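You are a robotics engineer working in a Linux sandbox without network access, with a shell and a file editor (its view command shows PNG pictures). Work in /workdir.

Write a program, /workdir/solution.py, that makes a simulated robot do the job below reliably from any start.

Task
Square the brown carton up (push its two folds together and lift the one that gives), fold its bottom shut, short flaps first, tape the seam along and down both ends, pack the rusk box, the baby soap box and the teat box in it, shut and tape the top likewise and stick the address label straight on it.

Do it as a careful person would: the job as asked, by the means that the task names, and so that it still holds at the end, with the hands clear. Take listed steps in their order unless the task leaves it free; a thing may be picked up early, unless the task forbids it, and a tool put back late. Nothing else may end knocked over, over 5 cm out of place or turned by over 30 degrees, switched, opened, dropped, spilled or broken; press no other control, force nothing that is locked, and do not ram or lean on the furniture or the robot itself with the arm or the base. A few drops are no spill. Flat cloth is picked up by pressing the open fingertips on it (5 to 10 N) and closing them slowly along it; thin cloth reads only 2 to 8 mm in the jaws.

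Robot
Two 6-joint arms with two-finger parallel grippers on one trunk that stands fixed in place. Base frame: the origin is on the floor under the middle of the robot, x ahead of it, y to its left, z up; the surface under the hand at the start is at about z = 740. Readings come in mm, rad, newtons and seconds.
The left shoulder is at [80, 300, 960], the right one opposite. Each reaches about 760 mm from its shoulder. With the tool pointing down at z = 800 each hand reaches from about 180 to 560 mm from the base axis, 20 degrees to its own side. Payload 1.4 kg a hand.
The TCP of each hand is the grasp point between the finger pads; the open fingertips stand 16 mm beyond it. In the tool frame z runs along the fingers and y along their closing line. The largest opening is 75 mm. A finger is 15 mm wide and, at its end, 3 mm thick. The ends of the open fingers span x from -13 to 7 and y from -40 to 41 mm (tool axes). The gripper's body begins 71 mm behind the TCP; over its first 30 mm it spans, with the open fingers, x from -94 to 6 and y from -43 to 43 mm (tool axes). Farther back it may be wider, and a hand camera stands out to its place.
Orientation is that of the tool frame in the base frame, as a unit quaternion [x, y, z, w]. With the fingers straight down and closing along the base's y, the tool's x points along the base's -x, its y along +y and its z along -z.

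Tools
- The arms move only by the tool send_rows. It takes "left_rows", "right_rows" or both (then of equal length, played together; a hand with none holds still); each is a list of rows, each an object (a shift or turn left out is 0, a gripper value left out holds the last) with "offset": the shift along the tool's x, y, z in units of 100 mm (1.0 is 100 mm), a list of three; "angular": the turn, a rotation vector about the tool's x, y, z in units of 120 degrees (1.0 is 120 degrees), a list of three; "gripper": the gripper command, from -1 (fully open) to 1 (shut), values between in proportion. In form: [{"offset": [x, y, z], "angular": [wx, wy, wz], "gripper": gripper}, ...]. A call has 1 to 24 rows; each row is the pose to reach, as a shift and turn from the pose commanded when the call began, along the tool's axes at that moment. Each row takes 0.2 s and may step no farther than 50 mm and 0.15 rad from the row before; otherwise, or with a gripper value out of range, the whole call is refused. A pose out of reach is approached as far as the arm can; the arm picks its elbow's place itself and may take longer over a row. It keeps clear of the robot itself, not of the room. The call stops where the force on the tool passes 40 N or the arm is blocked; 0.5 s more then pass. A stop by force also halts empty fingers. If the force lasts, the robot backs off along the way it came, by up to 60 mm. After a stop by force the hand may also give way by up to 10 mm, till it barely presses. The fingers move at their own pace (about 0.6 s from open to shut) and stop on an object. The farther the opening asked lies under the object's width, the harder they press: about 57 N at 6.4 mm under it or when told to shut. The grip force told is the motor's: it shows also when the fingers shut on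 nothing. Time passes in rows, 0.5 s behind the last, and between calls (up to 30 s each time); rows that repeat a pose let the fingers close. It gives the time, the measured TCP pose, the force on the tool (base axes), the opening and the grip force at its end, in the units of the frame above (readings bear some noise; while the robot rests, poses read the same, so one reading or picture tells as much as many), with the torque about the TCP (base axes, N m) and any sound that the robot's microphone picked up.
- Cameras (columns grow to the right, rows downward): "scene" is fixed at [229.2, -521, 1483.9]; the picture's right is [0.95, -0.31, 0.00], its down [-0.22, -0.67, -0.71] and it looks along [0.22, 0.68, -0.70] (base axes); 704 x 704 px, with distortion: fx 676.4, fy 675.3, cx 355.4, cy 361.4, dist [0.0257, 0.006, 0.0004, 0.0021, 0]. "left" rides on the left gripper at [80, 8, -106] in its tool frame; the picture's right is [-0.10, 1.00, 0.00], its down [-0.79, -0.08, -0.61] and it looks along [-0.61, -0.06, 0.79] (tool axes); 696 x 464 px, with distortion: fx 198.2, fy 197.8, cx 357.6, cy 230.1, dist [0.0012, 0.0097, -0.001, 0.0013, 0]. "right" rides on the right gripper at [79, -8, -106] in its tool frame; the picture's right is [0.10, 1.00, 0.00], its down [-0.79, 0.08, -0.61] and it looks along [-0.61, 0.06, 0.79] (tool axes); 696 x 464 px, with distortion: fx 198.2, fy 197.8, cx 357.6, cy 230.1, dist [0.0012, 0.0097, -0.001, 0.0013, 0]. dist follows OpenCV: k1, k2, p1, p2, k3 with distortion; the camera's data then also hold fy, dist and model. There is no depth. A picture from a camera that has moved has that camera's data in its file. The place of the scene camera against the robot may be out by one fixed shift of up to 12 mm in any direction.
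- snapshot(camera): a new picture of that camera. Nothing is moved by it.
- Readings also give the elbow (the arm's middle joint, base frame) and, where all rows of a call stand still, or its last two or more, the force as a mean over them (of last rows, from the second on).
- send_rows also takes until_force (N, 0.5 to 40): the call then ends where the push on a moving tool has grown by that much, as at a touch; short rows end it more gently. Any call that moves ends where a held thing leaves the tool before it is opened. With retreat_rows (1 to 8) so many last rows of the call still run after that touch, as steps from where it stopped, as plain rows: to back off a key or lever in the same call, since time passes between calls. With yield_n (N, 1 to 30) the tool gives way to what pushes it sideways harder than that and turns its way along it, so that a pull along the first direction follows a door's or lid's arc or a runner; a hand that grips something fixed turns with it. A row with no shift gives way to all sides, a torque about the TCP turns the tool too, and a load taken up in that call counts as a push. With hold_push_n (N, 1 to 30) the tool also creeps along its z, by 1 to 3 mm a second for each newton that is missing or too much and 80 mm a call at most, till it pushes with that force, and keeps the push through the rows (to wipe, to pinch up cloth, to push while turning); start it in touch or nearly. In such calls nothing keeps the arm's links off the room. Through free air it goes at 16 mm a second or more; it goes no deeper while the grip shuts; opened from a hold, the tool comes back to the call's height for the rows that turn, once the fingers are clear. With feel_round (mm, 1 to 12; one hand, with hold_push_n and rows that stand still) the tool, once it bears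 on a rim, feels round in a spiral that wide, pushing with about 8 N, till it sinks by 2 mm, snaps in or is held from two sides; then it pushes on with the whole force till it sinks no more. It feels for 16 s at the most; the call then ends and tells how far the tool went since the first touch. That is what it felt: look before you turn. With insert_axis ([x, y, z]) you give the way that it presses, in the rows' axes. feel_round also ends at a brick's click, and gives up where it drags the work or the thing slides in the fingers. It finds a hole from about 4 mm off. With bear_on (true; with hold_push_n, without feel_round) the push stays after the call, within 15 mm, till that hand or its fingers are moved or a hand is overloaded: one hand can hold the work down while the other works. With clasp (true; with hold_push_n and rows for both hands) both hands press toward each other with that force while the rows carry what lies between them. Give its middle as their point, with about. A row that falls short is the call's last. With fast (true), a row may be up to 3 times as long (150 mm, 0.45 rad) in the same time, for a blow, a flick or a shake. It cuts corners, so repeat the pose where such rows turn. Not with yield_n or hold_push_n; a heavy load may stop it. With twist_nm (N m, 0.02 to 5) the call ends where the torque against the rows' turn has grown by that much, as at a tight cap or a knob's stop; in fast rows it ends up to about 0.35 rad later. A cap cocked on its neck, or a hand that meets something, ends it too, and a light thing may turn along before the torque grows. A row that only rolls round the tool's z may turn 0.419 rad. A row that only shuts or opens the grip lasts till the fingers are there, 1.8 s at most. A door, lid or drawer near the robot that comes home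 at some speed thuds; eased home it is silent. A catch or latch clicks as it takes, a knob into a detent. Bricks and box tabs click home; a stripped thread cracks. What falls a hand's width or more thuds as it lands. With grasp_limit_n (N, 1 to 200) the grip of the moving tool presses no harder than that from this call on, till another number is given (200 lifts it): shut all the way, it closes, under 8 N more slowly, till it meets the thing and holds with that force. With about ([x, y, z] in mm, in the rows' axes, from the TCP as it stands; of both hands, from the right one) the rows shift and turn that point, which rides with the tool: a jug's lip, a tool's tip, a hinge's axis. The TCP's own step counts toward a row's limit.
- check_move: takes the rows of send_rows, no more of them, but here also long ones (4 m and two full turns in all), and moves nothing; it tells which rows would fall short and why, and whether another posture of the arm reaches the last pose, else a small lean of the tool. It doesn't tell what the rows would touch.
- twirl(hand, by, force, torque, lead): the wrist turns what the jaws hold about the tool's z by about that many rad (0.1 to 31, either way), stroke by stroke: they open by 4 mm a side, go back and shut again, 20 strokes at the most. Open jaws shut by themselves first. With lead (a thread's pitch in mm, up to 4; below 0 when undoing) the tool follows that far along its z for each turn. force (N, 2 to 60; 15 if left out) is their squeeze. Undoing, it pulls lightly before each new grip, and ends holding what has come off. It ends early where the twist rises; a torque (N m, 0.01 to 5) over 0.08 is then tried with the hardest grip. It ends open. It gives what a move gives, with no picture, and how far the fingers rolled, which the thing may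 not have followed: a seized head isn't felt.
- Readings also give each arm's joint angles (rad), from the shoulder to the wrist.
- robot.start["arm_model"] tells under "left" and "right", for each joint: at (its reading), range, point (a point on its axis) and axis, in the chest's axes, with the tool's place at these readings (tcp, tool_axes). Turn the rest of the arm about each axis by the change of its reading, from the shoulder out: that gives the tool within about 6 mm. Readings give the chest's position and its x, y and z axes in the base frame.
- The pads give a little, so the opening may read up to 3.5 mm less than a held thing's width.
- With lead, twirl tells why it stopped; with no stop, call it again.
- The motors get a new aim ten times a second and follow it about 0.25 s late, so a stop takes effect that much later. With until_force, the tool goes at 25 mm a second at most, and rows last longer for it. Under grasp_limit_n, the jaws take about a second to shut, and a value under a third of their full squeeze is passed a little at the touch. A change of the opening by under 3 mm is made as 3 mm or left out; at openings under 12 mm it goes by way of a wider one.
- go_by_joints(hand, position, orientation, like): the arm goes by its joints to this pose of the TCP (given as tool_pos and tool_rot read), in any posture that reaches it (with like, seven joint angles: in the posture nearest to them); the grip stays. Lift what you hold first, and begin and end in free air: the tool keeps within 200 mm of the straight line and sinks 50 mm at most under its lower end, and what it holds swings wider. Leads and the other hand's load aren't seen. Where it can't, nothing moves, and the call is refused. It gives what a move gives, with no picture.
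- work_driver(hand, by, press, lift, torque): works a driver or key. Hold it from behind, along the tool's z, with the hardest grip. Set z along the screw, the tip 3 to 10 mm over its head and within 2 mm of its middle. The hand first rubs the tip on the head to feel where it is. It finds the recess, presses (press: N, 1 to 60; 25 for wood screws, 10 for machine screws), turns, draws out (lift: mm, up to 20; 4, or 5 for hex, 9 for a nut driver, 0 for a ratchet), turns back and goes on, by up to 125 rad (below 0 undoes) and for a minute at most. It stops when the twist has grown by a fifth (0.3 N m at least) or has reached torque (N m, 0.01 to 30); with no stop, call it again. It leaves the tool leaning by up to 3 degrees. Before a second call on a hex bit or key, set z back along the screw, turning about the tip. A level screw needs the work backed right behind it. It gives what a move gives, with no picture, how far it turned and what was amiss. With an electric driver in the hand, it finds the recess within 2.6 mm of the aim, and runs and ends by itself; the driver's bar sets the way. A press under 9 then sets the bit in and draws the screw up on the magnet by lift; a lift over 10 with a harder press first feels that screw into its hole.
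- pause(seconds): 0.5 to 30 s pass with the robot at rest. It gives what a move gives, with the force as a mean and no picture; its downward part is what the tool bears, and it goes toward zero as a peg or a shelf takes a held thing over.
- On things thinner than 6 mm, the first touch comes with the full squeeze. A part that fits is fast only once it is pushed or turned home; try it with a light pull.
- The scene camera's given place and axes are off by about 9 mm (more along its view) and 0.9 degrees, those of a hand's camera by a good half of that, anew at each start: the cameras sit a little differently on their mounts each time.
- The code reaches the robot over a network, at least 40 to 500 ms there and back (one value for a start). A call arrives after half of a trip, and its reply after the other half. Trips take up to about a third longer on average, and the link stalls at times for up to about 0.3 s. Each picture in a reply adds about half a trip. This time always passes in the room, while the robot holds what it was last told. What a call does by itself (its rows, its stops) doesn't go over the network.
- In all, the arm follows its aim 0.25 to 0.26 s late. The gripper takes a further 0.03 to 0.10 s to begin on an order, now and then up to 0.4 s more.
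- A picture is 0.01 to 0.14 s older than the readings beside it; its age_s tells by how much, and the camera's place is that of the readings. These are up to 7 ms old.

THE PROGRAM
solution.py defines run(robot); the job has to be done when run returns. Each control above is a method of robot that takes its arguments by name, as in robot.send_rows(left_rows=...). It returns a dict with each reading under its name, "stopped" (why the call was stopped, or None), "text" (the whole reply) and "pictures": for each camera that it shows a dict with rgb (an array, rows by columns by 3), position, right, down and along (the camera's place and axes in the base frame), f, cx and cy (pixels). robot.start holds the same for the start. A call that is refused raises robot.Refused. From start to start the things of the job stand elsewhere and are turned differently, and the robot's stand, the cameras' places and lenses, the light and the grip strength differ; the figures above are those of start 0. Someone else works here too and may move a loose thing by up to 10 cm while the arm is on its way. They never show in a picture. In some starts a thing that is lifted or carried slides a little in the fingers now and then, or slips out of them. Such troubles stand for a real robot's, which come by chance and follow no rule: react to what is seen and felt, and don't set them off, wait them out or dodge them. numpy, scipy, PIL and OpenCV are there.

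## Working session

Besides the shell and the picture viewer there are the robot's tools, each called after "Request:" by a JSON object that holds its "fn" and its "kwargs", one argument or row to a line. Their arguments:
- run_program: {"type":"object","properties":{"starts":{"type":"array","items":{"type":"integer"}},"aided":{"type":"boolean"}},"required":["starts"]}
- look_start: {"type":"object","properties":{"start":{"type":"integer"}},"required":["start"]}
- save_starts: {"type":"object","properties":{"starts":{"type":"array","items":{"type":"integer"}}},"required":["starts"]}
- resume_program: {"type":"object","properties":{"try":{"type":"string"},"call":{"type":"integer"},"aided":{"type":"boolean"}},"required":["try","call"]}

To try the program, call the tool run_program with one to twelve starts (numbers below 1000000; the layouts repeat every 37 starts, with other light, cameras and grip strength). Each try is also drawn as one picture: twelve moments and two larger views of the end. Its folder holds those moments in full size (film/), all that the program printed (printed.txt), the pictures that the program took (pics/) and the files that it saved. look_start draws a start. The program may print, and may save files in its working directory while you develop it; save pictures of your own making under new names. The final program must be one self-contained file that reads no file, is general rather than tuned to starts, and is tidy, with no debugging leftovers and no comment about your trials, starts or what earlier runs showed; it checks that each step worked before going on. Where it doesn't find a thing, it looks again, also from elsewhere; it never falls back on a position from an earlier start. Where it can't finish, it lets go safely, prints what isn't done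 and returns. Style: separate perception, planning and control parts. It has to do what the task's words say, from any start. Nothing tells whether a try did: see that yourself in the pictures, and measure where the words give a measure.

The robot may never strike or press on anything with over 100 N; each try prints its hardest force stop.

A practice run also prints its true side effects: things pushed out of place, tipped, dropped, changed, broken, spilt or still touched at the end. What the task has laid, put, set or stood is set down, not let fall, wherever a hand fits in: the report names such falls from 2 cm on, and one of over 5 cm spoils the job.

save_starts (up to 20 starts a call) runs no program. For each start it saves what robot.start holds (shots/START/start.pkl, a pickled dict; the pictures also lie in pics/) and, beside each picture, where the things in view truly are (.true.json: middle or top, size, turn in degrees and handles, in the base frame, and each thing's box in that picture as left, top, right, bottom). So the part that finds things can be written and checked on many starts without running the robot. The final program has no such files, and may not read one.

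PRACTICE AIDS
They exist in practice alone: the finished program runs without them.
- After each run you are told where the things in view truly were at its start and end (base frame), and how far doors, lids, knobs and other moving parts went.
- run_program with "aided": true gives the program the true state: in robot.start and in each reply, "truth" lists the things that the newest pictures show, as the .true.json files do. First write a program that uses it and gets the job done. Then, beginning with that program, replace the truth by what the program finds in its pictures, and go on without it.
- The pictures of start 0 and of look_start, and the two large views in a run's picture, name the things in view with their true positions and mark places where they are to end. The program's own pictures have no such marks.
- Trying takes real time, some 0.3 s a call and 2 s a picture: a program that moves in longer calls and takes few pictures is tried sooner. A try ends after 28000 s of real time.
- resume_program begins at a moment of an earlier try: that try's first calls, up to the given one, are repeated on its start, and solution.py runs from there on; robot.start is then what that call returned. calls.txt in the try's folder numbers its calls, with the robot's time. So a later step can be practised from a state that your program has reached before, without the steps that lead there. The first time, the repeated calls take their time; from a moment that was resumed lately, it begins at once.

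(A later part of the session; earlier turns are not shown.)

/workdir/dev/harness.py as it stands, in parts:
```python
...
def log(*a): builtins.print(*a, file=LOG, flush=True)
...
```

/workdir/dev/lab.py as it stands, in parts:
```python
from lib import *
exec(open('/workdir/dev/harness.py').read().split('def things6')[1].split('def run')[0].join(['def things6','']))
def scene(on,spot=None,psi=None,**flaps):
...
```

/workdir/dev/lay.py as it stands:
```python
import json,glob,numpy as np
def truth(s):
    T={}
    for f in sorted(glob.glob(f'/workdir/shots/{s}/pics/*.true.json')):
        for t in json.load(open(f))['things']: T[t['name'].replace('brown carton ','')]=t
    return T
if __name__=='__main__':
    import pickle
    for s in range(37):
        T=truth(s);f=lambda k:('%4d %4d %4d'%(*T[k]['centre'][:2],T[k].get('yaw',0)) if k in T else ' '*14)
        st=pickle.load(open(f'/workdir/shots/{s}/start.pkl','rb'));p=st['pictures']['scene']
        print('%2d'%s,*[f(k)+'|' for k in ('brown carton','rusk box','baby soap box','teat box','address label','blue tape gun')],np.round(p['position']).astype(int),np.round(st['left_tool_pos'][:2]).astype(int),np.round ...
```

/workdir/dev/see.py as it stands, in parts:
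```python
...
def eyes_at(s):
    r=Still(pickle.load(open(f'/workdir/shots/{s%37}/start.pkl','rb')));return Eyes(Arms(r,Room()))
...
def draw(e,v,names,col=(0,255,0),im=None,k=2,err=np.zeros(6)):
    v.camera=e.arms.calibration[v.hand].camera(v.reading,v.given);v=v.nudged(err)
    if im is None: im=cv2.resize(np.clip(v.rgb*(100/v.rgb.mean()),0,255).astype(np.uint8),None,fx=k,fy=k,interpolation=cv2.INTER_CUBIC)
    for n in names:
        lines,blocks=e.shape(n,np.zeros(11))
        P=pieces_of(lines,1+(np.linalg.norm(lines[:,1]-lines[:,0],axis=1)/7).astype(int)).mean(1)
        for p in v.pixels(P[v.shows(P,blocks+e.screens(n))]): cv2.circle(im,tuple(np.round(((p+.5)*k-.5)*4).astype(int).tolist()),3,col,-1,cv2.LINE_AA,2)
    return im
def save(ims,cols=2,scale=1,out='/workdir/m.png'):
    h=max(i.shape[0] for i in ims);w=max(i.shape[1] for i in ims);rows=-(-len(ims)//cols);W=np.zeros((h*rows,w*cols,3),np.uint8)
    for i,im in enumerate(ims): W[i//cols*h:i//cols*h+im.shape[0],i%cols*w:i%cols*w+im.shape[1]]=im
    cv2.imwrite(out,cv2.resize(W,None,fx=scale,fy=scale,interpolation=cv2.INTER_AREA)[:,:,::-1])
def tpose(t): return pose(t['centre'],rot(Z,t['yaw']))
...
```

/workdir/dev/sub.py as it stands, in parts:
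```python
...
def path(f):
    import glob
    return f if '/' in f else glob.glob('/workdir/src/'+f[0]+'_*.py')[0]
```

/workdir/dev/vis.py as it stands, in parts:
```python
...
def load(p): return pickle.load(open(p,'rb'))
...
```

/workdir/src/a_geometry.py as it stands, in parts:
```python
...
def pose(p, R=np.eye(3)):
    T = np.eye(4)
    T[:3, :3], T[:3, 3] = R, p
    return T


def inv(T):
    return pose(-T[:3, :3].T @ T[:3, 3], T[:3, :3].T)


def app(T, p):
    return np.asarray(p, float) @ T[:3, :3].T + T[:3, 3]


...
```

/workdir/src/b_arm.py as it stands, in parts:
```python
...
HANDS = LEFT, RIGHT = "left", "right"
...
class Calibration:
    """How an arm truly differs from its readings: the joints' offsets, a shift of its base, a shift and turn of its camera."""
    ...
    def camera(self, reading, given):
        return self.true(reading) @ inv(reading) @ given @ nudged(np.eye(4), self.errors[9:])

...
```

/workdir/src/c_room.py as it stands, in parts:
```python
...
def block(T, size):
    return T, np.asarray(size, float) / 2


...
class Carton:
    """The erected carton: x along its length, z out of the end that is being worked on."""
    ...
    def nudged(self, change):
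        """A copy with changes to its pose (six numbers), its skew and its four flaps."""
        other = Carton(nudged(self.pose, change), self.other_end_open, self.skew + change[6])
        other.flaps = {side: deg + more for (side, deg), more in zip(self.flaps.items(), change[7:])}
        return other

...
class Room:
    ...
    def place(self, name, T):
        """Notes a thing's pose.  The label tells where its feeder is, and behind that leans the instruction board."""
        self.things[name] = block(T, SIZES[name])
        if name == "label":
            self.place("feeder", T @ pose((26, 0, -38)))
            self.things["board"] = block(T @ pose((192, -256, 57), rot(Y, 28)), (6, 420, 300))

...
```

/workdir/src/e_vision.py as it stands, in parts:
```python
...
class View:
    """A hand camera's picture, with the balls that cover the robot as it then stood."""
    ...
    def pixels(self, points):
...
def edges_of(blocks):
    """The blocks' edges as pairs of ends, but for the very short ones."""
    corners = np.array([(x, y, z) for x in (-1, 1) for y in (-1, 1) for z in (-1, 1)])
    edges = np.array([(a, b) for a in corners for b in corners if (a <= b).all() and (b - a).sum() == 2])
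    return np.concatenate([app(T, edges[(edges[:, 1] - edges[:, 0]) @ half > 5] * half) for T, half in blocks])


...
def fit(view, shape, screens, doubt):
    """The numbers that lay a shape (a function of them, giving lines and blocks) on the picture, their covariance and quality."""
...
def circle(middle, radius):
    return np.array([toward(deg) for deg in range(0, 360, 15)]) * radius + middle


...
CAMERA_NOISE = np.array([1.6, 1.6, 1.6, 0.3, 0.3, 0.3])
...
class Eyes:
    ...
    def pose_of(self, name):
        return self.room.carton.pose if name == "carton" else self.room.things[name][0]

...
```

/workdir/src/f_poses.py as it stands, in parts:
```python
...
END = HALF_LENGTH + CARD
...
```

Request:
{"fn": "run_program", "kwargs": {
  "starts": [35,9,11,6],
  "aided": true
}}

```text
start 35: the program ran to its end; ended at 83 s after 38 calls; force stops 0; side effects: none; picture: runs/079_start35/film.png
truly, at the start (base frame, mm): brown carton middle [386.0, 5.0, 742.0], turned -90.0 degrees; rusk box middle [287.0, 225.0, 760.0], turned -79.0 degrees; brown carton inside top [341.0, 5.0, 818.0], turned -90.0 degrees; baby soap box middle [391.0, 220.0, 756.0], turned -90.0 degrees; teat box middle [354.0, 395.0, 760.0], turned 25.0 degrees; address label middle [520.0, 240.0, 815.0], turned -90.0 degrees; brown carton front bottom flap middle [297.0, 5.0, 742.0], turned to 0.0 degrees (shut 90.0, open 0.0); brown carton left bottom flap middle [301.0, 40.0, 748.0], turned to 0.0 degrees (shut 90.0, open 0.0); brown carton back bottom flap middle [297.0, -145.0, 751.0], turned to 0.0 degrees (shut 90.0, open 0.0); brown carton left wall middle [386.0, 40.0, 748.0], turned to 2.0 degrees (shut 90.0, open 0.0); brown carton back wall middle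 [386.0, -145.0, 751.0], turned to 178.0 degrees (shut 90.0, open 0.0); brown carton right bottom flap middle [301.0, -180.0, 744.0], turned to -0.0 degrees (shut 90.0, open 0.0); brown carton right wall middle [386.0, -180.0, 744.0], turned to 2.0 degrees (shut 90.0, open 0.0); brown carton left top flap middle [471.0, 40.0, 748.0], turned to 0.0 degrees (shut 90.0, open 0.0); brown carton front top flap middle [475.0, 5.0, 742.0], turned to 0.0 degrees (shut 90.0, open 0.0); brown carton back top flap middle [475.0, -145.0, 751.0], turned to 0.0 degrees (shut 90.0, open 0.0)
truly, at the end (base frame, mm): brown carton middle [386.0, 5.0, 742.0], turned -90.0 degrees; rusk box middle [287.0, 225.0, 760.0], turned -79.0 degrees; brown carton inside top [341.0, 5.0, 818.0], turned -90.0 degrees; baby soap box middle [391.0, 220.0, 756.0], turned -90.0 degrees; teat box middle [354.0, 395.0, 760.0], turned 25.0 degrees; address label middle [520.0, 240.0, 815.0], turned -90.0 degrees; blue tape gun middle [405.0, -435.0, 769.0], turned 0.0 degrees; brown carton right top flap middle [471.0, -180.0, 744.0], turned to -0.0 degrees (shut 90.0, open 0.0); brown carton right wall middle [386.0, -180.0, 744.0], turned to 2.0 degrees (shut 90.0, open 0.0); brown carton back top flap middle [475.0, -145.0, 751.0], turned to 0.0 degrees (shut 90.0, open 0.0); brown carton back wall middle [386.0, -145.0, 751.0], turned to 178.0 degrees (shut 90.0, open 0.0); brown carton right bottom flap middle [301.0, -180.0, 744.0], turned to -0.0 degrees (shut 90.0, open 0.0); brown carton back bottom flap middle [297.0, -145.0, 751.0], turned to 0.0 degrees (shut 90.0, open 0.0); label feeder middle [546.0, 240.0, 777.0], turned -90.0 degrees; brown carton left bottom flap middle [301.0,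 40.0, 748.0], turned to 0.0 degrees (shut 90.0, open 0.0); brown carton front top flap middle [475.0, 5.0, 742.0], turned to 0.0 degrees (shut 90.0, open 0.0)
truly, parts that move: brown carton front bottom flap turns from 90 (shut) to 0 (open) degrees: 0 at the start, 0 to 0 on the way, 0 at the end; brown carton left bottom flap turns from 90 (shut) to 0 (open) degrees: 0 at the start, 0 to 0 on the way, 0 at the end; brown carton back bottom flap turns from 90 (shut) to 0 (open) degrees: 0 at the start, 0 to 0 on the way, 0 at the end; brown carton left wall turns from 90 (shut) to 0 (open) degrees: 2 at the start, 2 to 2 on the way, 2 at the end; brown carton back wall turns from 90 (shut) to 0 (open) degrees: 178 at the start, 178 to 178 on the way, 178 at the end; brown carton right bottom flap turns from 90 (shut) to 0 (open) degrees: -0 at the start, -0 to -0 on the way, -0 at the end; brown carton right wall turns from 90 (shut) to 0 (open) degrees: 2 at the start, 2 to 2 on the way, 2 at the end; brown carton left top flap turns from 90 (shut) to 0 (open) degrees: 0 at the start, 0 to 0 on the way, 0 at the end

start 9: the program ran to its end; ended at 51 s after 24 calls; force stops 0; side effects: none; picture: runs/079_start9/film.png
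truly, at the start (base frame, mm): brown carton middle [483.0, -65.0, 742.0], turned -89.0 degrees; rusk box middle [389.0, 172.0, 760.0], turned -94.0 degrees; brown carton inside top [439.0, -66.0, 818.0], turned -89.0 degrees; baby soap box middle [491.0, 170.0, 756.0], turned -90.0 degrees; teat box middle [481.0, 345.0, 760.0], turned 137.0 degrees; address label middle [620.0, 190.0, 815.0], turned -90.0 degrees; brown carton front bottom flap middle [394.0, -67.0, 742.0], turned to 0.0 degrees (shut 90.0, open 0.0); brown carton left bottom flap middle [398.0, -31.0, 748.0], turned to 0.0 degrees (shut 90.0, open 0.0); brown carton back bottom flap middle [397.0, -217.0, 751.0], turned to 0.0 degrees (shut 90.0, open 0.0); brown carton left wall middle [483.0, -30.0, 748.0], turned to 2.0 degrees (shut 90.0, open 0.0); brown carton back wall middle [486.0, -215.0, 751.0], turned to 178.0 degrees (shut 90.0, open 0.0); brown carton left top flap middle [567.0, -28.0, 748.0], turned to 0.0 degrees (shut 90.0, open 0.0); brown carton front top flap middle [572.0, -63.0, 742.0], turned to 0.0 degrees (shut 90.0, open 0.0); brown carton back top flap middle [575.0, -213.0, 751.0], turned to 0.0 degrees (shut 90.0, open 0.0); label feeder middle [646.0, 190.0, 777.0], turned -90.0 degrees
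truly, at the end (base frame, mm): brown carton middle [483.0, -65.0, 742.0], turned -89.0 degrees; rusk box middle [389.0, 172.0, 760.0], turned -94.0 degrees; brown carton inside top [439.0, -66.0, 818.0], turned -89.0 degrees; baby soap box middle [491.0, 170.0, 756.0], turned -90.0 degrees; teat box middle [481.0, 345.0, 760.0], turned 137.0 degrees; address label middle [620.0, 190.0, 815.0], turned -90.0 degrees; blue tape gun middle [507.0, -473.0, 769.0], turned -1.0 degrees; brown carton back wall middle [486.0, -215.0, 751.0], turned to 178.0 degrees (shut 90.0, open 0.0); brown carton back bottom flap middle [397.0, -217.0, 751.0], turned to 0.0 degrees (shut 90.0, open 0.0); brown carton back top flap middle [575.0, -213.0, 751.0], turned to 0.0 degrees (shut 90.0, open 0.0); brown carton front bottom flap middle [394.0, -67.0, 742.0], turned to 0.0 degrees (shut 90.0, open 0.0); brown carton front top flap middle [572.0, -63.0, 742.0], turned to 0.0 degrees (shut 90.0, open 0.0); brown carton left wall middle [483.0, -30.0, 748.0], turned to 2.0 degrees (shut 90.0, open 0.0); label feeder middle [646.0, 190.0, 777.0], turned -90.0 degrees; brown carton left bottom flap middle [398.0, -31.0, 748.0], turned to 0.0 degrees (shut 90.0, open 0.0); brown carton left top flap middle [567.0, -28.0, 748.0], turned to 0.0 degrees (shut 90.0, open 0.0)
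truly, parts that move: brown carton front bottom flap turns from 90 (shut) to 0 (open) degrees: 0 at the start, 0 to 0 on the way, 0 at the end; brown carton left bottom flap turns from 90 (shut) to 0 (open) degrees: 0 at the start, 0 to 0 on the way, 0 at the end; brown carton back bottom flap turns from 90 (shut) to 0 (open) degrees: 0 at the start, 0 to 0 on the way, 0 at the end; brown carton left wall turns from 90 (shut) to 0 (open) degrees: 2 at the start, 2 to 2 on the way, 2 at the end; brown carton back wall turns from 90 (shut) to 0 (open) degrees: 178 at the start, 178 to 178 on the way, 178 at the end; brown carton left top flap turns from 90 (shut) to 0 (open) degrees: 0 at the start, 0 to 0 on the way, 0 at the end; brown carton front top flap turns from 90 (shut) to 0 (open) degrees: 0 at the start, 0 to 0 on the way, 0 at the end; brown carton back top flap turns from 90 (shut) to 0 (open) degrees: 0 at the start, 0 to 0 on the way, 0 at the end

start 11: the program ran to its end; ended at 75 s after 34 calls; force stops 0; side effects: none; picture: runs/079_start11/film.png
truly, at the start (base frame, mm): brown carton middle [486.0, -45.0, 742.0], turned -90.0 degrees; rusk box middle [396.0, 170.0, 760.0], turned -90.0 degrees; brown carton inside top [441.0, -45.0, 818.0], turned -90.0 degrees; baby soap box middle [491.0, 170.0, 756.0], turned -90.0 degrees; teat box middle [442.0, 297.0, 760.0], turned -95.0 degrees; address label middle [620.0, 190.0, 815.0], turned -90.0 degrees; brown carton left bottom flap middle [401.0, -10.0, 748.0], turned to 0.0 degrees (shut 90.0, open 0.0); brown carton front bottom flap middle [397.0, -45.0, 742.0], turned to 0.0 degrees (shut 90.0, open 0.0); brown carton back bottom flap middle [397.0, -195.0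, 751.0], turned to 0.0 degrees (shut 90.0, open 0.0); brown carton left wall middle [486.0, -10.0, 748.0], turned to 2.0 degrees (shut 90.0, open 0.0); brown carton right bottom flap middle [401.0, -230.0, 744.0], turned to -0.0 degrees (shut 90.0, open 0.0); brown carton back wall middle [486.0, -195.0, 751.0], turned to 178.0 degrees (shut 90.0, open 0.0); brown carton right wall middle [486.0, -230.0, 744.0], turned to 2.0 degrees (shut 90.0, open 0.0); brown carton left top flap middle [571.0, -10.0, 748.0], turned to 0.0 degrees (shut 90.0, open 0.0); brown carton front top flap middle [575.0, -45.0, 742.0], turned to 0.0 degrees (shut 90.0, open 0.0); label feeder middle [646.0, 190.0, 777.0], turned -90.0 degrees
truly, at the end (base frame, mm): brown carton middle [486.0, -45.0, 742.0], turned -90.0 degrees; rusk box middle [396.0, 170.0, 760.0], turned -90.0 degrees; brown carton inside top [441.0, -45.0, 818.0], turned -90.0 degrees; baby soap box middle [491.0, 170.0, 756.0], turned -90.0 degrees; teat box middle [442.0, 297.0, 760.0], turned -95.0 degrees; address label middle [620.0, 190.0, 815.0], turned -90.0 degrees; blue tape gun middle [535.0, -478.0, 769.0], turned -1.0 degrees; brown carton right wall middle [486.0, -230.0, 744.0], turned to 2.0 degrees (shut 90.0, open 0.0); brown carton right bottom flap middle [401.0, -230.0, 744.0], turned to -0.0 degrees (shut 90.0, open 0.0); brown carton right top flap middle [571.0, -230.0, 744.0], turned to -0.0 degrees (shut 90.0, open 0.0); brown carton back wall middle [486.0, -195.0, 751.0], turned to 178.0 degrees (shut 90.0, open 0.0); brown carton back bottom flap middle [397.0, -195.0, 751.0], turned to 0.0 degrees (shut 90.0, open 0.0); brown carton back top flap middle [575.0, -195.0, 751.0], turned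 to 0.0 degrees (shut 90.0, open 0.0); cooktop dial middle [70.0, 609.0, 887.0], turned to 210.0 degrees (shut 210.0, open 0.0); label feeder middle [646.0, 190.0, 777.0], turned -90.0 degrees; brown carton left bottom flap middle [401.0, -10.0, 748.0], turned to 0.0 degrees (shut 90.0, open 0.0)
truly, parts that move: brown carton left bottom flap turns from 90 (shut) to 0 (open) degrees: 0 at the start, 0 to 0 on the way, 0 at the end; brown carton front bottom flap turns from 90 (shut) to 0 (open) degrees: 0 at the start, 0 to 0 on the way, 0 at the end; brown carton back bottom flap turns from 90 (shut) to 0 (open) degrees: 0 at the start, 0 to 0 on the way, 0 at the end; brown carton left wall turns from 90 (shut) to 0 (open) degrees: 2 at the start, 2 to 2 on the way, 2 at the end; brown carton right bottom flap turns from 90 (shut) to 0 (open) degrees: -0 at the start, -0 to -0 on the way, -0 at the end; brown carton back wall turns from 90 (shut) to 0 (open) degrees: 178 at the start, 178 to 178 on the way, 178 at the end; brown carton right wall turns from 90 (shut) to 0 (open) degrees: 2 at the start, 2 to 2 on the way, 2 at the end; brown carton left top flap turns from 90 (shut) to 0 (open) degrees: 0 at the start, 0 to 0 on the way, 0 at the end

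start 6: the program ran to its end; ended at 101 s after 38 calls; force stops 0; side effects: none; picture: runs/079_start6/film.png
truly, at the start (base frame, mm): brown carton middle [386.0, -45.0, 742.0], turned -90.0 degrees; rusk box middle [286.0, 178.0, 760.0], turned -86.0 degrees; brown carton inside top [341.0, -45.0, 818.0], turned -90.0 degrees; baby soap box middle [391.0, 177.0, 756.0], turned -88.0 degrees; teat box middle [388.0, 361.0, 760.0], turned -171.0 degrees; address label middle [520.0, 190.0, 815.0], turned -90.0 degrees; brown carton left bottom flap middle [301.0, -10.0, 748.0], turned to 0.0 degrees (shut 90.0, open 0.0); brown carton front bottom flap middle [297.0, -45.0, 742.0], turned to 0.0 degrees (shut 90.0, open 0.0); brown carton left wall middle [386.0, -10.0, 748.0], turned to 2.0 degrees (shut 90.0, open 0.0); brown carton back bottom flap middle [297.0, -195.0, 751.0], turned to 0.0 degrees (shut 90.0, open 0.0); brown carton back wall middle [386.0, -195.0, 751.0], turned to 178.0 degrees (shut 90.0, open 0.0); brown carton left top flap middle [471.0, -10.0, 748.0], turned to 0.0 degrees (shut 90.0, open 0.0); brown carton right bottom flap middle [301.0, -230.0, 744.0], turned to -0.0 degrees (shut 90.0, open 0.0); brown carton front top flap middle [475.0, -45.0, 742.0], turned to 0.0 degrees (shut 90.0, open 0.0); brown carton right wall middle [386.0, -230.0, 744.0], turned to 2.0 degrees (shut 90.0, open 0.0); label feeder middle [546.0, 190.0, 777.0], turned -90.0 degrees
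truly, at the end (base frame, mm): rusk box middle [286.0, 178.0, 760.0], turned -86.0 degrees; brown carton inside top [341.0, -45.0, 818.0], turned -90.0 degrees; baby soap box middle [391.0, 177.0, 756.0], turned -88.0 degrees; teat box middle [388.0, 361.0, 760.0], turned -171.0 degrees; address label middle [520.0, 190.0, 815.0], turned -90.0 degrees; blue tape gun middle [414.0, -451.0, 769.0], turned -6.0 degrees; brown carton right top flap middle [471.0, -230.0, 744.0], turned to -0.0 degrees (shut 90.0, open 0.0); brown carton right wall middle [386.0, -230.0, 744.0], turned to 2.0 degrees (shut 90.0, open 0.0); brown carton back top flap middle [475.0, -195.0, 751.0], turned to 0.0 degrees (shut 90.0, open 0.0); brown carton back wall middle [386.0, -195.0, 751.0], turned to 178.0 degrees (shut 90.0, open 0.0); brown carton right bottom flap middle [301.0, -230.0, 744.0], turned to -0.0 degrees (shut 90.0, open 0.0); brown carton back bottom flap middle [297.0, -195.0, 751.0], turned to 0.0 degrees (shut 90.0, open 0.0); label feeder middle [546.0, 190.0, 777.0], turned -90.0 degrees; brown carton front top flap middle [475.0, -45.0, 742.0], turned to 0.0 degrees (shut 90.0, open 0.0); brown carton left top flap middle [471.0, -10.0, 748.0], turned to 0.0 degrees (shut 90.0, open 0.0); brown carton front bottom flap middle [297.0, -45.0, 742.0], turned to 0.0 degrees (shut 90.0, open 0.0)
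truly, parts that move: brown carton left bottom flap turns from 90 (shut) to 0 (open) degrees: 0 at the start, 0 to 0 on the way, 0 at the end; brown carton front bottom flap turns from 90 (shut) to 0 (open) degrees: 0 at the start, 0 to 0 on the way, 0 at the end; brown carton left wall turns from 90 (shut) to 0 (open) degrees: 2 at the start, 2 to 2 on the way, 2 at the end; brown carton back bottom flap turns from 90 (shut) to 0 (open) degrees: 0 at the start, 0 to 0 on the way, 0 at the end; brown carton back wall turns from 90 (shut) to 0 (open) degrees: 178 at the start, 178 to 178 on the way, 178 at the end; brown carton left top flap turns from 90 (shut) to 0 (open) degrees: 0 at the start, 0 to 0 on the way, 0 at the end; brown carton right bottom flap turns from 90 (shut) to 0 (open) degrees: -0 at the start, -0 to -0 on the way, -0 at the end; brown carton front top flap turns from 90 (shut) to 0 (open) degrees: 0 at the start, 0 to 0 on the way, 0 at the end
```

```bash
cd /workdir && cat > dev/logs.sh <<'E'
#!/bin/bash
# logs.sh [RUN]: logs of all starts of a run, sightings of one picture on one line
n=${1:-$(ls /workdir/runs | sort -V | tail -1 | cut -d_ -f1)}
for d in /workdir/runs/${n}_start*; do echo "# $(basename $d)"; awk '{ if ($1 ~ /^@/ && $1==p) {$1="";$2="";$3=""; sub(/^ +/,""); printf " | %s",$0} else {printf "\n%s",$0; p=$1} } END {print ""}' $d/log.txt | grep -v '^$' | grep -E "${2:-.}"; tail -4 $d/printed.txt; done
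E
chmod +x dev/logs.sh; dev/logs.sh
```

```text
# 079_start11
@3 survey l labe [41,61,22,42,33,25] [-11,-8,0]-1 | rusk [11,51,51] [-2,-5,0]-1 | teat [26,42,41] [-1,-6,0]-2 | baby [20,51,51] [-4,-7,0]-1 | cart [12,14,13,14,28,27] [-12,-7,0]~3
@5 survey l cart [25] [-7,-5,0]~2 | baby [45] [-2,-6,0]-0 | teat [45] [-1,-6,0]-0 | rusk [46] [-1,-5,0]-0 | labe [58] [-7,-7,0]-0
@7 survey l cart [25] [-3,-5,0]~1
@9 survey l cart [22] [-3,-6,0]~1
@11 survey l cart [23] [-4,-6,0]~1 | baby [55] [-2,-6,0]-0 | labe [68] [-6,-6,0]-0
@13 survey l cart [19] [-3,-6,0]~1 | baby [39] [-2,-5,0]-0 | teat [40] [-2,-4,0]-0 | rusk [44] [-1,-4,0]0 | labe [38] [-6,-6,0]-0
@16 survey r cart [33] [0,-5,0]~2 | baby [51] [-1,-5,0]-0 | teat [47] [-1,-4,0]0 | rusk [46] [0,-4,0]0 | labe [47] [-5,-5,0]0 | gun [6,31,21] [-3,-1,0]-1
@18 survey r gun [33] None | cart [25] [1,-4,0]~2 | baby [52] [-1,-4,0]0 | teat [47] [-2,-3,0]0 | rusk [48] [0,-3,0]0 | labe [46] [-5,-4,0]0
@20 survey r cart [22] [0,-3,0]~2 | baby [39] [-1,-2,0]0 | rusk [41] [-1,-1,0]0
@22 survey r cart [28] [1,-2,0]~2 | baby [47] [-1,-2,0]0 | labe [42] [-5,-2,0]0
@24 survey r cart [19] [0,-2,0]~2 | rusk [45] [-1,-1,0]0 | labe [48] [-5,-2,0]0
@26 survey r cart [28] [1,-2,0]~2 | baby [51] [-1,-2,0]0 | teat [42] [-2,-1,0]0 | rusk [46] [-1,0,0]0 | labe [40] [-5,-2,0]0
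== survey: call 26 t 57
left [ 0.1  0.4  0.6 -2.1  1.3  1.1 -0.6  1.5 -0.3  2.5  0.5 -1.6  0.2  0.1  0. ] [0.3 0.3 0.4 0.5 0.2 0.4 1.7 1.5 1.3 1.2 1.1 1.3 0.1 0.2 0.3]
right [-0.2 -0.   0.5  3.4  1.1 -3.9 -0.3 -3.1 -1.7  6.2 -0.5 -1.8 -0.2  0.1 -0.3] [0.3 0.3 0.5 0.6 0.1 0.4 1.7 1.5 1.2 1.1 1.  1.3 0.1 0.2 0.3]
cart[1,-2,0]~2 labe[-5,-2,0]0 rusk[-1,0,0]0 baby[-1,-2,0]0 teat[-2,-1,0]0 gun[-2,1,0]-1
@28 trial r gun [29,29] [-2,-3,0]2
@30 trial r gun [27] [-2,-3,0]2
@32 trial r gun [25] [-2,-3,0]2
@34 trial r gun [30] [-2,-3,0]2
# 079_start35
@3 survey l labe [27,58] [1,-2,0]0 | rusk [13,12,5,6,11,5] NO | teat [10,29] [0,-8,0]1 | baby [11,54,54] [5,-3,0]1 | cart [10,9,10,16,10,9] NO
@5 survey l baby [57] [4,-2,0]1 | teat [42] [0,-3,0]1 | labe [61] [-1,1,0]1 | rusk [3,53,25,25,18,11] [2,-2,0]0 | cart [6,11,7,10,16,9] NO
@7 survey l baby [51] [2,-1,0]1 | labe [64] [-1,-1,0]0 | cart [14,10,10,9,22,14] [1,-1,0]~2
@9 survey l cart [19] [0,-2,0]~1 | rusk [54] [1,-2,0]0 | baby [47] [2,-2,0]0 | teat [32] [0,-4,0]1
@11 survey l cart [25] [2,-4,0]~1
@13 survey l cart [21] [2,-4,0]~1 | rusk [45] [2,-4,0]0
@15 survey l cart [23] [3,-4,0]~1
@17 survey l cart [24] [3,-4,0]~1
@20 survey r cart [25] [5,-3,0]~1 | baby [49] [3,-2,0]0 | labe [45] [0,-3,0]0 | gun [3,25,18,17] [0,-4,0]-3
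@22 survey r cart [20] [6,-3,0]~2 | rusk [42] [2,-4,0]0 | baby [46] [3,-2,0]1 | teat [31] [0,-3,0]1 | labe [45] [0,-2,0]1
@24 survey r cart [22] [5,-2,0]~2 | baby [41] [2,0,0]1 | teat [19] [0,-1,0]1 | labe [36] [-1,-1,0]0
@26 survey r cart [22] [4,-1,0]~2 | rusk [39] [2,-2,0]0 | labe [48] [-1,-1,0]0
@28 survey r cart [31] [5,-1,0]~2 | rusk [42] [2,-2,0]0 | baby [43] [1,0,0]1 | teat [27] [0,-1,0]1 | labe [32] [-1,-1,0]0
@30 survey r cart [22] [4,-2,0]~2 | baby [49] [1,-1,0]1 | labe [56] [-1,-2,0]0
== survey: call 30 t 70
left [-0.2  0.2 -0.1  3.4  1.9 -0.6  0.3  0.4 -0.8 -6.8  7.  -4.5  0.2 -0.3  0. ] [0.3 0.3 0.5 0.6 0.2 0.4 1.7 1.5 1.3 1.3 1.3 1.1 0.2 0.2 0.3]
right [-0.7  0.5  0.6  5.9  0.8 -2.9  0.9 -1.6 -1.1  5.5 -2.9 -1.3 -0.4 -0.  -0.3] [0.3 0.3 0.5 0.6 0.1 0.4 1.8 1.5 1.1 1.2 1.2 1.2 0.1 0.2 0.3]
cart[4,-2,0]~2 labe[-1,-2,0]0 rusk[1,-2,0]0 baby[1,-1,0]1 teat[0,-2,0]1 gun[0,-1,0]-2
@32 trial r gun [26,25] [-4,-1,0]1
@34 trial r gun [27] [-4,-1,0]1
@36 trial r gun [27] [-4,-1,0]1
@38 trial r gun [25] [-4,-1,0]1
# 079_start6
@3 survey l labe [60,62] [3,-5,0]1 | rusk [13,3,10,9,13,9] NO | teat [11,51] [2,-7,0]1 | baby [14,51,51] [4,-7,0]1 | cart [7,9,16,9,10,8] NO
@5 survey l baby [59] [3,-6,0]1 | teat [47] [3,-6,0]0 | labe [66] [2,-5,0]0 | rusk [7,23,23,0,6,0] [50,-5,0]-1 | cart [9,15,9,12,9,14] NO
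@7 survey l rusk [18] [50,-5,0]-1 | baby [52] [3,-7,0]1 | teat [41] [2,-7,0]0 | labe [66] [2,-6,0]0 | cart [9,9,10,29,12,12] [4,-5,0]~2
@9 survey l cart [29] [4,-5,0]~1 | baby [56] [2,-6,0]1 | labe [65] [0,-4,0]0
@11 survey l cart [25] [3,-4,0]~1 | rusk [34] [51,-3,0]-0
@13 survey l cart [23] [2,-4,0]~1 | rusk [29] [51,-3,0]-0
@15 survey l cart [24] [2,-3,0]~1 | baby [49] [2,-5,0]1
@17 survey l cart [25] [2,-3,0]~1
@20 survey r cart [29] [-1,-4,0]~1 | baby [49] [1,-6,0]0 | labe [55] [0,-6,0]-0 | gun [5,28,18,19] [1,-3,0]-2
@22 survey r cart [22] [0,-4,0]~1 | baby [48] [1,-6,0]0 | teat [32] [2,-5,0]-0 | labe [55] [0,-6,0]-0
@24 survey r cart [30] [1,-3,0]~1 | baby [42] [1,-5,0]0 | labe [44] [0,-6,0]-0
@26 survey r cart [29] [0,-3,0]~1 | baby [40] [1,-5,0]0 | teat [23] [2,-4,0]-0 | labe [36] [0,-6,0]-0
@28 survey r cart [27] [0,-3,0]~1 | baby [58] [1,-4,0]0 | labe [60] [0,-5,0]-0
@30 survey r cart [24] [0,-3,0]~1 | baby [51] [1,-4,0]0 | labe [60] [0,-5,0]-0
== survey: call 30 t 85
left [ 0.3  0.3  0.6 -0.1  1.7 -1.5  0.6 -0.5 -0.6 -1.  -1.5 -2.1  0.   0.5  0.4] [0.3 0.3 0.5 0.5 0.2 0.4 1.7 1.5 1.2 1.1 1.1 1.  0.1 0.2 0.3]
right [ 0.3  0.2  0.3  2.1  1.   1.1  0.4 -1.1  0.4  3.9  4.  -4.   0.2  0.2  0.1] [0.3 0.3 0.6 0.6 0.1 0.4 1.7 1.5 1.2 1.2 1.2 1.2 0.1 0.2 0.3]
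cart[0,-3,0]~1 labe[0,-5,0]-0 rusk[51,-2,0]-1 baby[1,-4,0]0 teat[2,-4,0]-0 gun[0,-2,0]-2
@32 trial r gun [31,31] [3,-5,0]0
@34 trial r gun [24] [3,-5,0]0
@36 trial r gun [26] [3,-5,0]0
@38 trial r gun [26] [3,-5,0]0
# 079_start9
@3 survey l labe [45,54,25,10,40,50] [-1,-12,0]0 | rusk [18,50,50] [0,-14,0]1 | teat [10,36] [-7,-19,0]2 | baby [30,56,56] [-2,-15,0]1 | cart [8,12,12,17,19,16] [303,301,-4]~231
@7 survey l labe [54] [-2,-8,0]0
@9 survey l baby [41] [-4,-12,0]0 | teat [46] [-5,-13,0]1 | rusk [48] [-2,-12,0]1 | labe [51] [-1,-7,0]0
@11 survey l teat [43] [-3,-7,0]1 | rusk [42] [-2,-8,0]1
@13 survey l labe [65] [-1,-5,0]0
@16 survey r cart [20] [302,314,-4]~229 | baby [48] [-4,-7,0]-0 | teat [46] [-3,-7,0]0 | rusk [44] [-3,-7,0]1 | labe [44] [-2,-6,0]0 | gun [10,32,21] [1,2,0]-2
== survey: call 16 t 33
left [ 0.8  0.3  0.   2.2  2.1  0.  -0.8 -2.9  0.9  1.8  5.2 -0.8  0.5 -0.3 -0.4] [0.4 0.4 0.6 0.7 0.3 0.5 1.8 1.8 1.7 1.9 1.8 2.2 0.2 0.3 0.3]
right [ 0.1  0.1  0.3  4.   0.5 -0.6  0.6 -0.2  0.4 -0.3  2.2  0.5  0.  -0.  -0. ] [0.5 0.6 0.8 1.1 0.4 0.7 1.9 1.9 1.8 2.9 2.9 2.8 0.3 0.3 0.3]
cart[301,311,-4]~230 labe[-2,-6,0]0 rusk[-3,-7,0]0 baby[-4,-7,0]-0 teat[-4,-7,0]0 gun[1,2,0]-2
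@18 trial r gun [26,26] [-1,-7,0]1
@20 trial r gun [26] [-1,-7,0]1
@22 trial r gun [21] [-1,-7,0]1
@24 trial r gun [24] [-1,-7,0]1
```

```bash
cd /workdir && cat dev/lib.py; cat >> dev/see.py <<'E'
def replay(run,call,name=None):
    """eyes and view as they were before a sighting"""
    d=glob.glob(f'/workdir/runs/{run}')[0];st=pickle.load(open(sorted(glob.glob(f'{d}/v/{call}_{(name or "")[:4]}*.pkl'))[0],'rb'))
    e=eyes_at(0);e.room.things=st['things']
    if st['carton']: e.room.carton=Carton(None,0);e.room.carton.__dict__.update(st['carton'])
    for h in HANDS: e.arms.calibration[h]=Calibration(h,st['errors'][h])
    e.doubt=st['doubt'];rgb=cv2.imread(f'{d}/v/{call}.png')[:,:,::-1].copy()
    v=View(dict(rgb=rgb,position=X,along=Z,right=X,f=1,cx=0,cy=0),None,None,None);vars(v).update(st['view']);v.truth=st['truth'];v.args=st['args'];v.st=st
    return e,v
E
cat > /tmp/t.py <<'E'
import sys;sys.path.insert(0,'/workdir/dev')
from see import *
ims=[]
for r,c in (('079_start6',3),('079_start6',5),('079_start6',9),('079_start9',3),('079_start35',3),('079_start35',22)):
    e,v=replay(r,c);ims.append(draw(e,v,[],k=1))
save(ims)
E
python3 /tmp/t.py
```

```text
import glob
for _f in sorted(glob.glob('/workdir/src/[a-h]_*.py')): exec(compile(open(_f).read(),_f,'exec'))
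np.set_printoptions(precision=1,suppress=True,linewidth=200)
def clear(hand,T,blocks,other=None,opening=0,oo=0,load=None,ignore=()):
    o=OTHER[hand];To=other if other is not None else pose((250,420*SIDE[o],1000),down(0))
    b=hand_balls(opening);b=b if load is None else np.vstack([b,load])
    c=Clearance(hand,b,{k:v for k,v in blocks.items() if k not in ignore},arm_balls(o,joints(o,To),hand_balls(oo)))
    d=c(joints(hand,T))[0];i=d.argmin();return round(float(d[i])),c.names[i]
```

View /workdir/m.png

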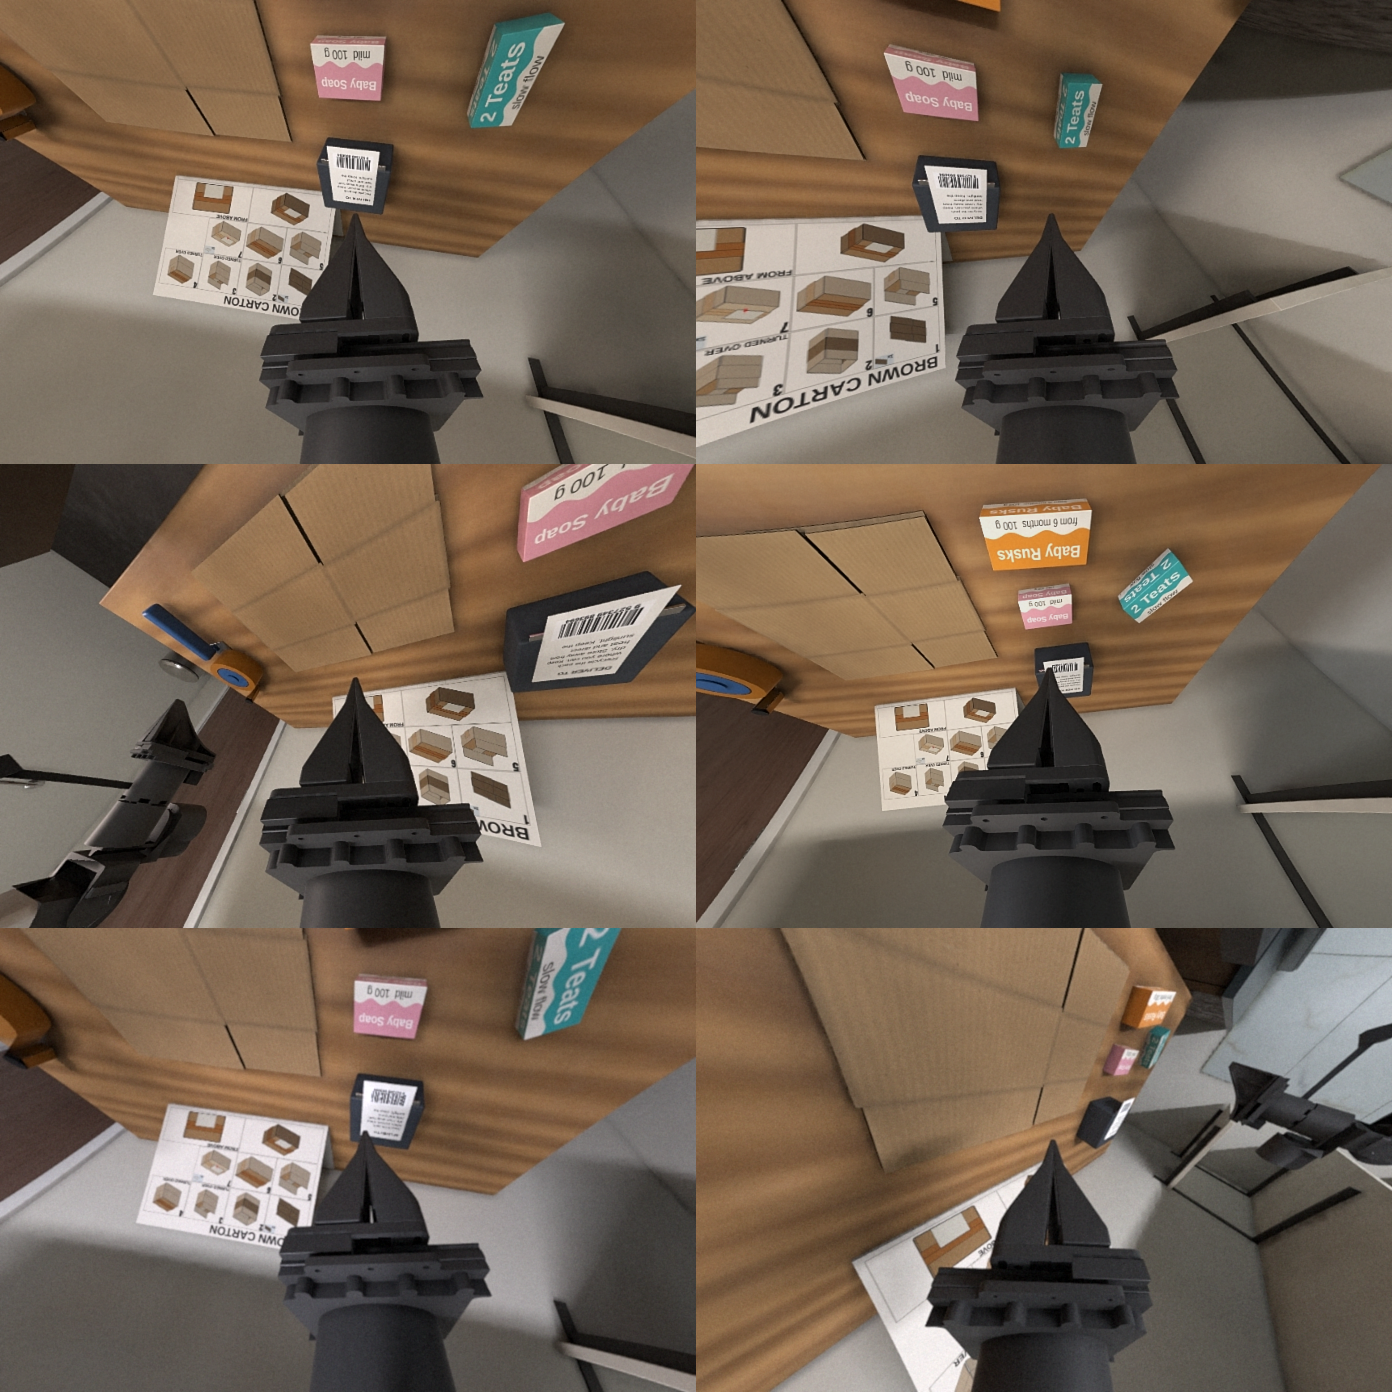

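```bash
cd /workdir && cat > /tmp/t.py <<'E'
import sys;sys.path.insert(0,'/workdir/dev')
from see import *
ims=[]
for r,cs in (('079_start6',(32,34,36,38)),('079_start11',(28,30))):
  for c in cs:
    e,v=replay(r,c);e2,_=replay(r,cs[0]);e.arms.calibration=e2.arms.calibration
    e.room.place('gun',tpose(v.truth['blue tape gun']));im=draw(e,v,['gun'],k=2);p=v.pixels(e.pose_of('gun')[:3,3])*2;x=int(np.clip(p[0]-300,0,792));ims.append(im[:520,x:x+600])
save(ims,3,.85)
E
python3 /tmp/t.py
```

```text
(no output)
```

View /workdir/m.png

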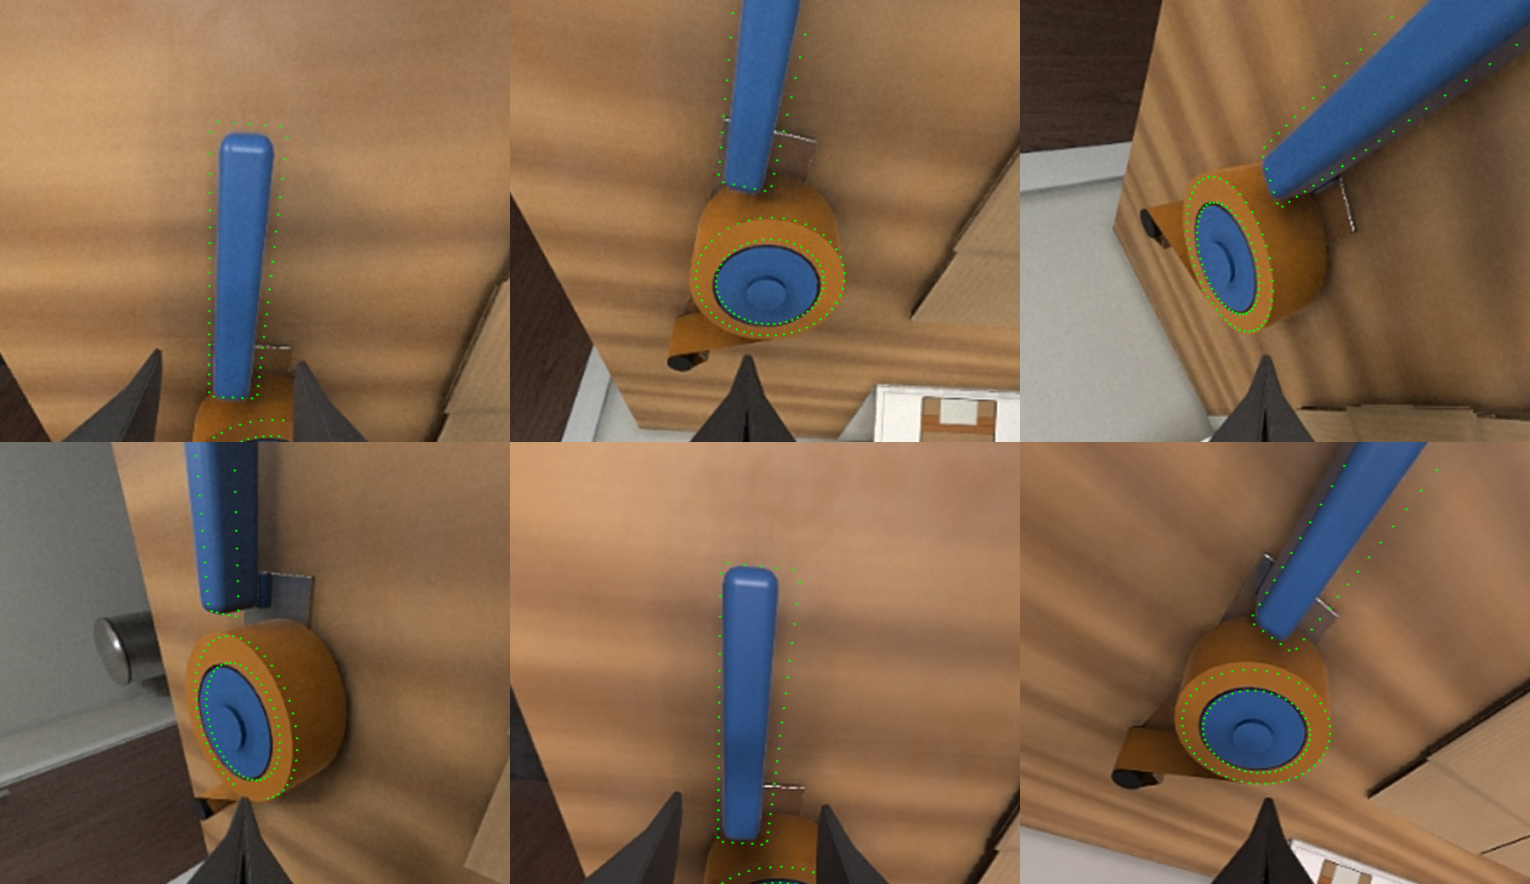

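```bash
cd /workdir && cat > /tmp/t.py <<'E'
import sys;sys.path.insert(0,'/workdir/dev')
from see import *
V=[]
for r,cs in (('079_start6',(20,32,34,36,38)),('079_start35',(20,32,34,36,38)),('079_start11',(16,28,30,32,34)),('079_start9',(18,20,22,24))):
  for c in cs:
    e,v=replay(r,c);e2,_=replay(r,cs[-4]);v.camera=e2.arms.calibration[RIGHT].camera(v.reading,v.given)
    V.append((v,tpose(replay(r,cs[-1])[1].truth['blue tape gun'])))
p=np.array([-86,-17,5,130,21,30, 38,11,25,37,52.]);sd=np.array([3,3,4,4,3,5,2,2,2,1.5,1.5])
def shape(G,p):
    b=[block(G@pose(p[:3]),p[3:6])]
    L=np.concatenate([np.stack([r,np.roll(r,1,0)],1) for r in (circle(p[6:9],p[9]),circle(p[6:9],p[10]))])
    return np.concatenate([edges_of(b),app(G,L)]),b
for it in range(4):
    I=np.diag(1/sd**2);g=np.zeros(11);Q=[]
    for v,G in V:
        ch,post,q=fit(v,lambda c:shape(G,p+c),[],np.diag(np.r_[sd,3,3,2,.4,.4,.4]**2))
        J=np.linalg.inv(post[:11,:11]);I+=J-np.diag(1/sd**2);g+=J@ch[:11];Q.append(q)
    p=p+np.linalg.solve(I,g);sd=sd*.7;print(p,np.round(np.array(Q)*100).astype(int))
ims=[]
for v,G in V[1:5]+V[11:13]:
    ch,post,q=fit(v,lambda c:shape(nudged(G,c),p),[],np.diag(np.r_[9,9,0,0,0,4,CAMERA_NOISE]**2));print(ch)
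    e.shape=lambda n,c:shape(nudged(G,ch),p);e.screens=lambda n:[];cam=v.camera
    e.arms.calibration[RIGHT].camera=lambda a,b:cam
    im=draw(e,v,['gun'],k=2,err=ch[6:]);q=v.pixels(G[:3,3])*2;x=int(np.clip(q[0]-300,0,792));ims.append(im[:450,x:x+600])
save(ims,3,.7)
E
python3 /tmp/t.py
```

```text
[-86.7 -18.2   1.1 129.   21.2  26.1  36.8   9.1  24.9  36.8  53.8] [56 57 57 50 53 55 52 55 50 44 46 49 53 54 44 53 51 48 48]
[-86.9 -18.5   0.9 129.1  21.3  26.   36.7   8.9  24.7  36.8  53.9] [57 56 57 50 54 56 54 55 50 42 48 54 55 54 43 55 53 50 48]
[-86.9 -18.6   0.8 129.1  21.2  26.1  36.7   8.8  24.7  36.8  53.9] [57 56 57 49 53 56 53 55 50 42 47 54 54 54 44 55 53 50 48]
[-86.9 -18.6   0.8 129.2  21.3  26.1  36.7   8.8  24.6  36.8  53.9] [56 55 57 48 53 55 53 55 50 42 48 53 54 54 43 55 53 50 47]
[ 0.8  0.2  0.   0.   0.  -0.3 -0.  -0.  -1.   0.   0.   0. ]
[ 3.3  0.4  0.   0.   0.  -0.2 -0.1 -0.  -0.7  0.1  0.1  0. ]
[ 2.4  2.2  0.   0.   0.  -0.7 -0.1 -0.1 -0.2  0.2 -0.  -0. ]
[ 1.1  0.1  0.   0.   0.   0.4 -0.  -0.  -2.4  0.4 -0.1 -0. ]
[-1.8  1.   0.   0.   0.   1.   0.1 -0.   0.8  0.  -0.1 -0. ]
[-0.3 -1.8  0.   0.   0.   0.9  0.   0.1  0.1  0.   0.  -0. ]
```

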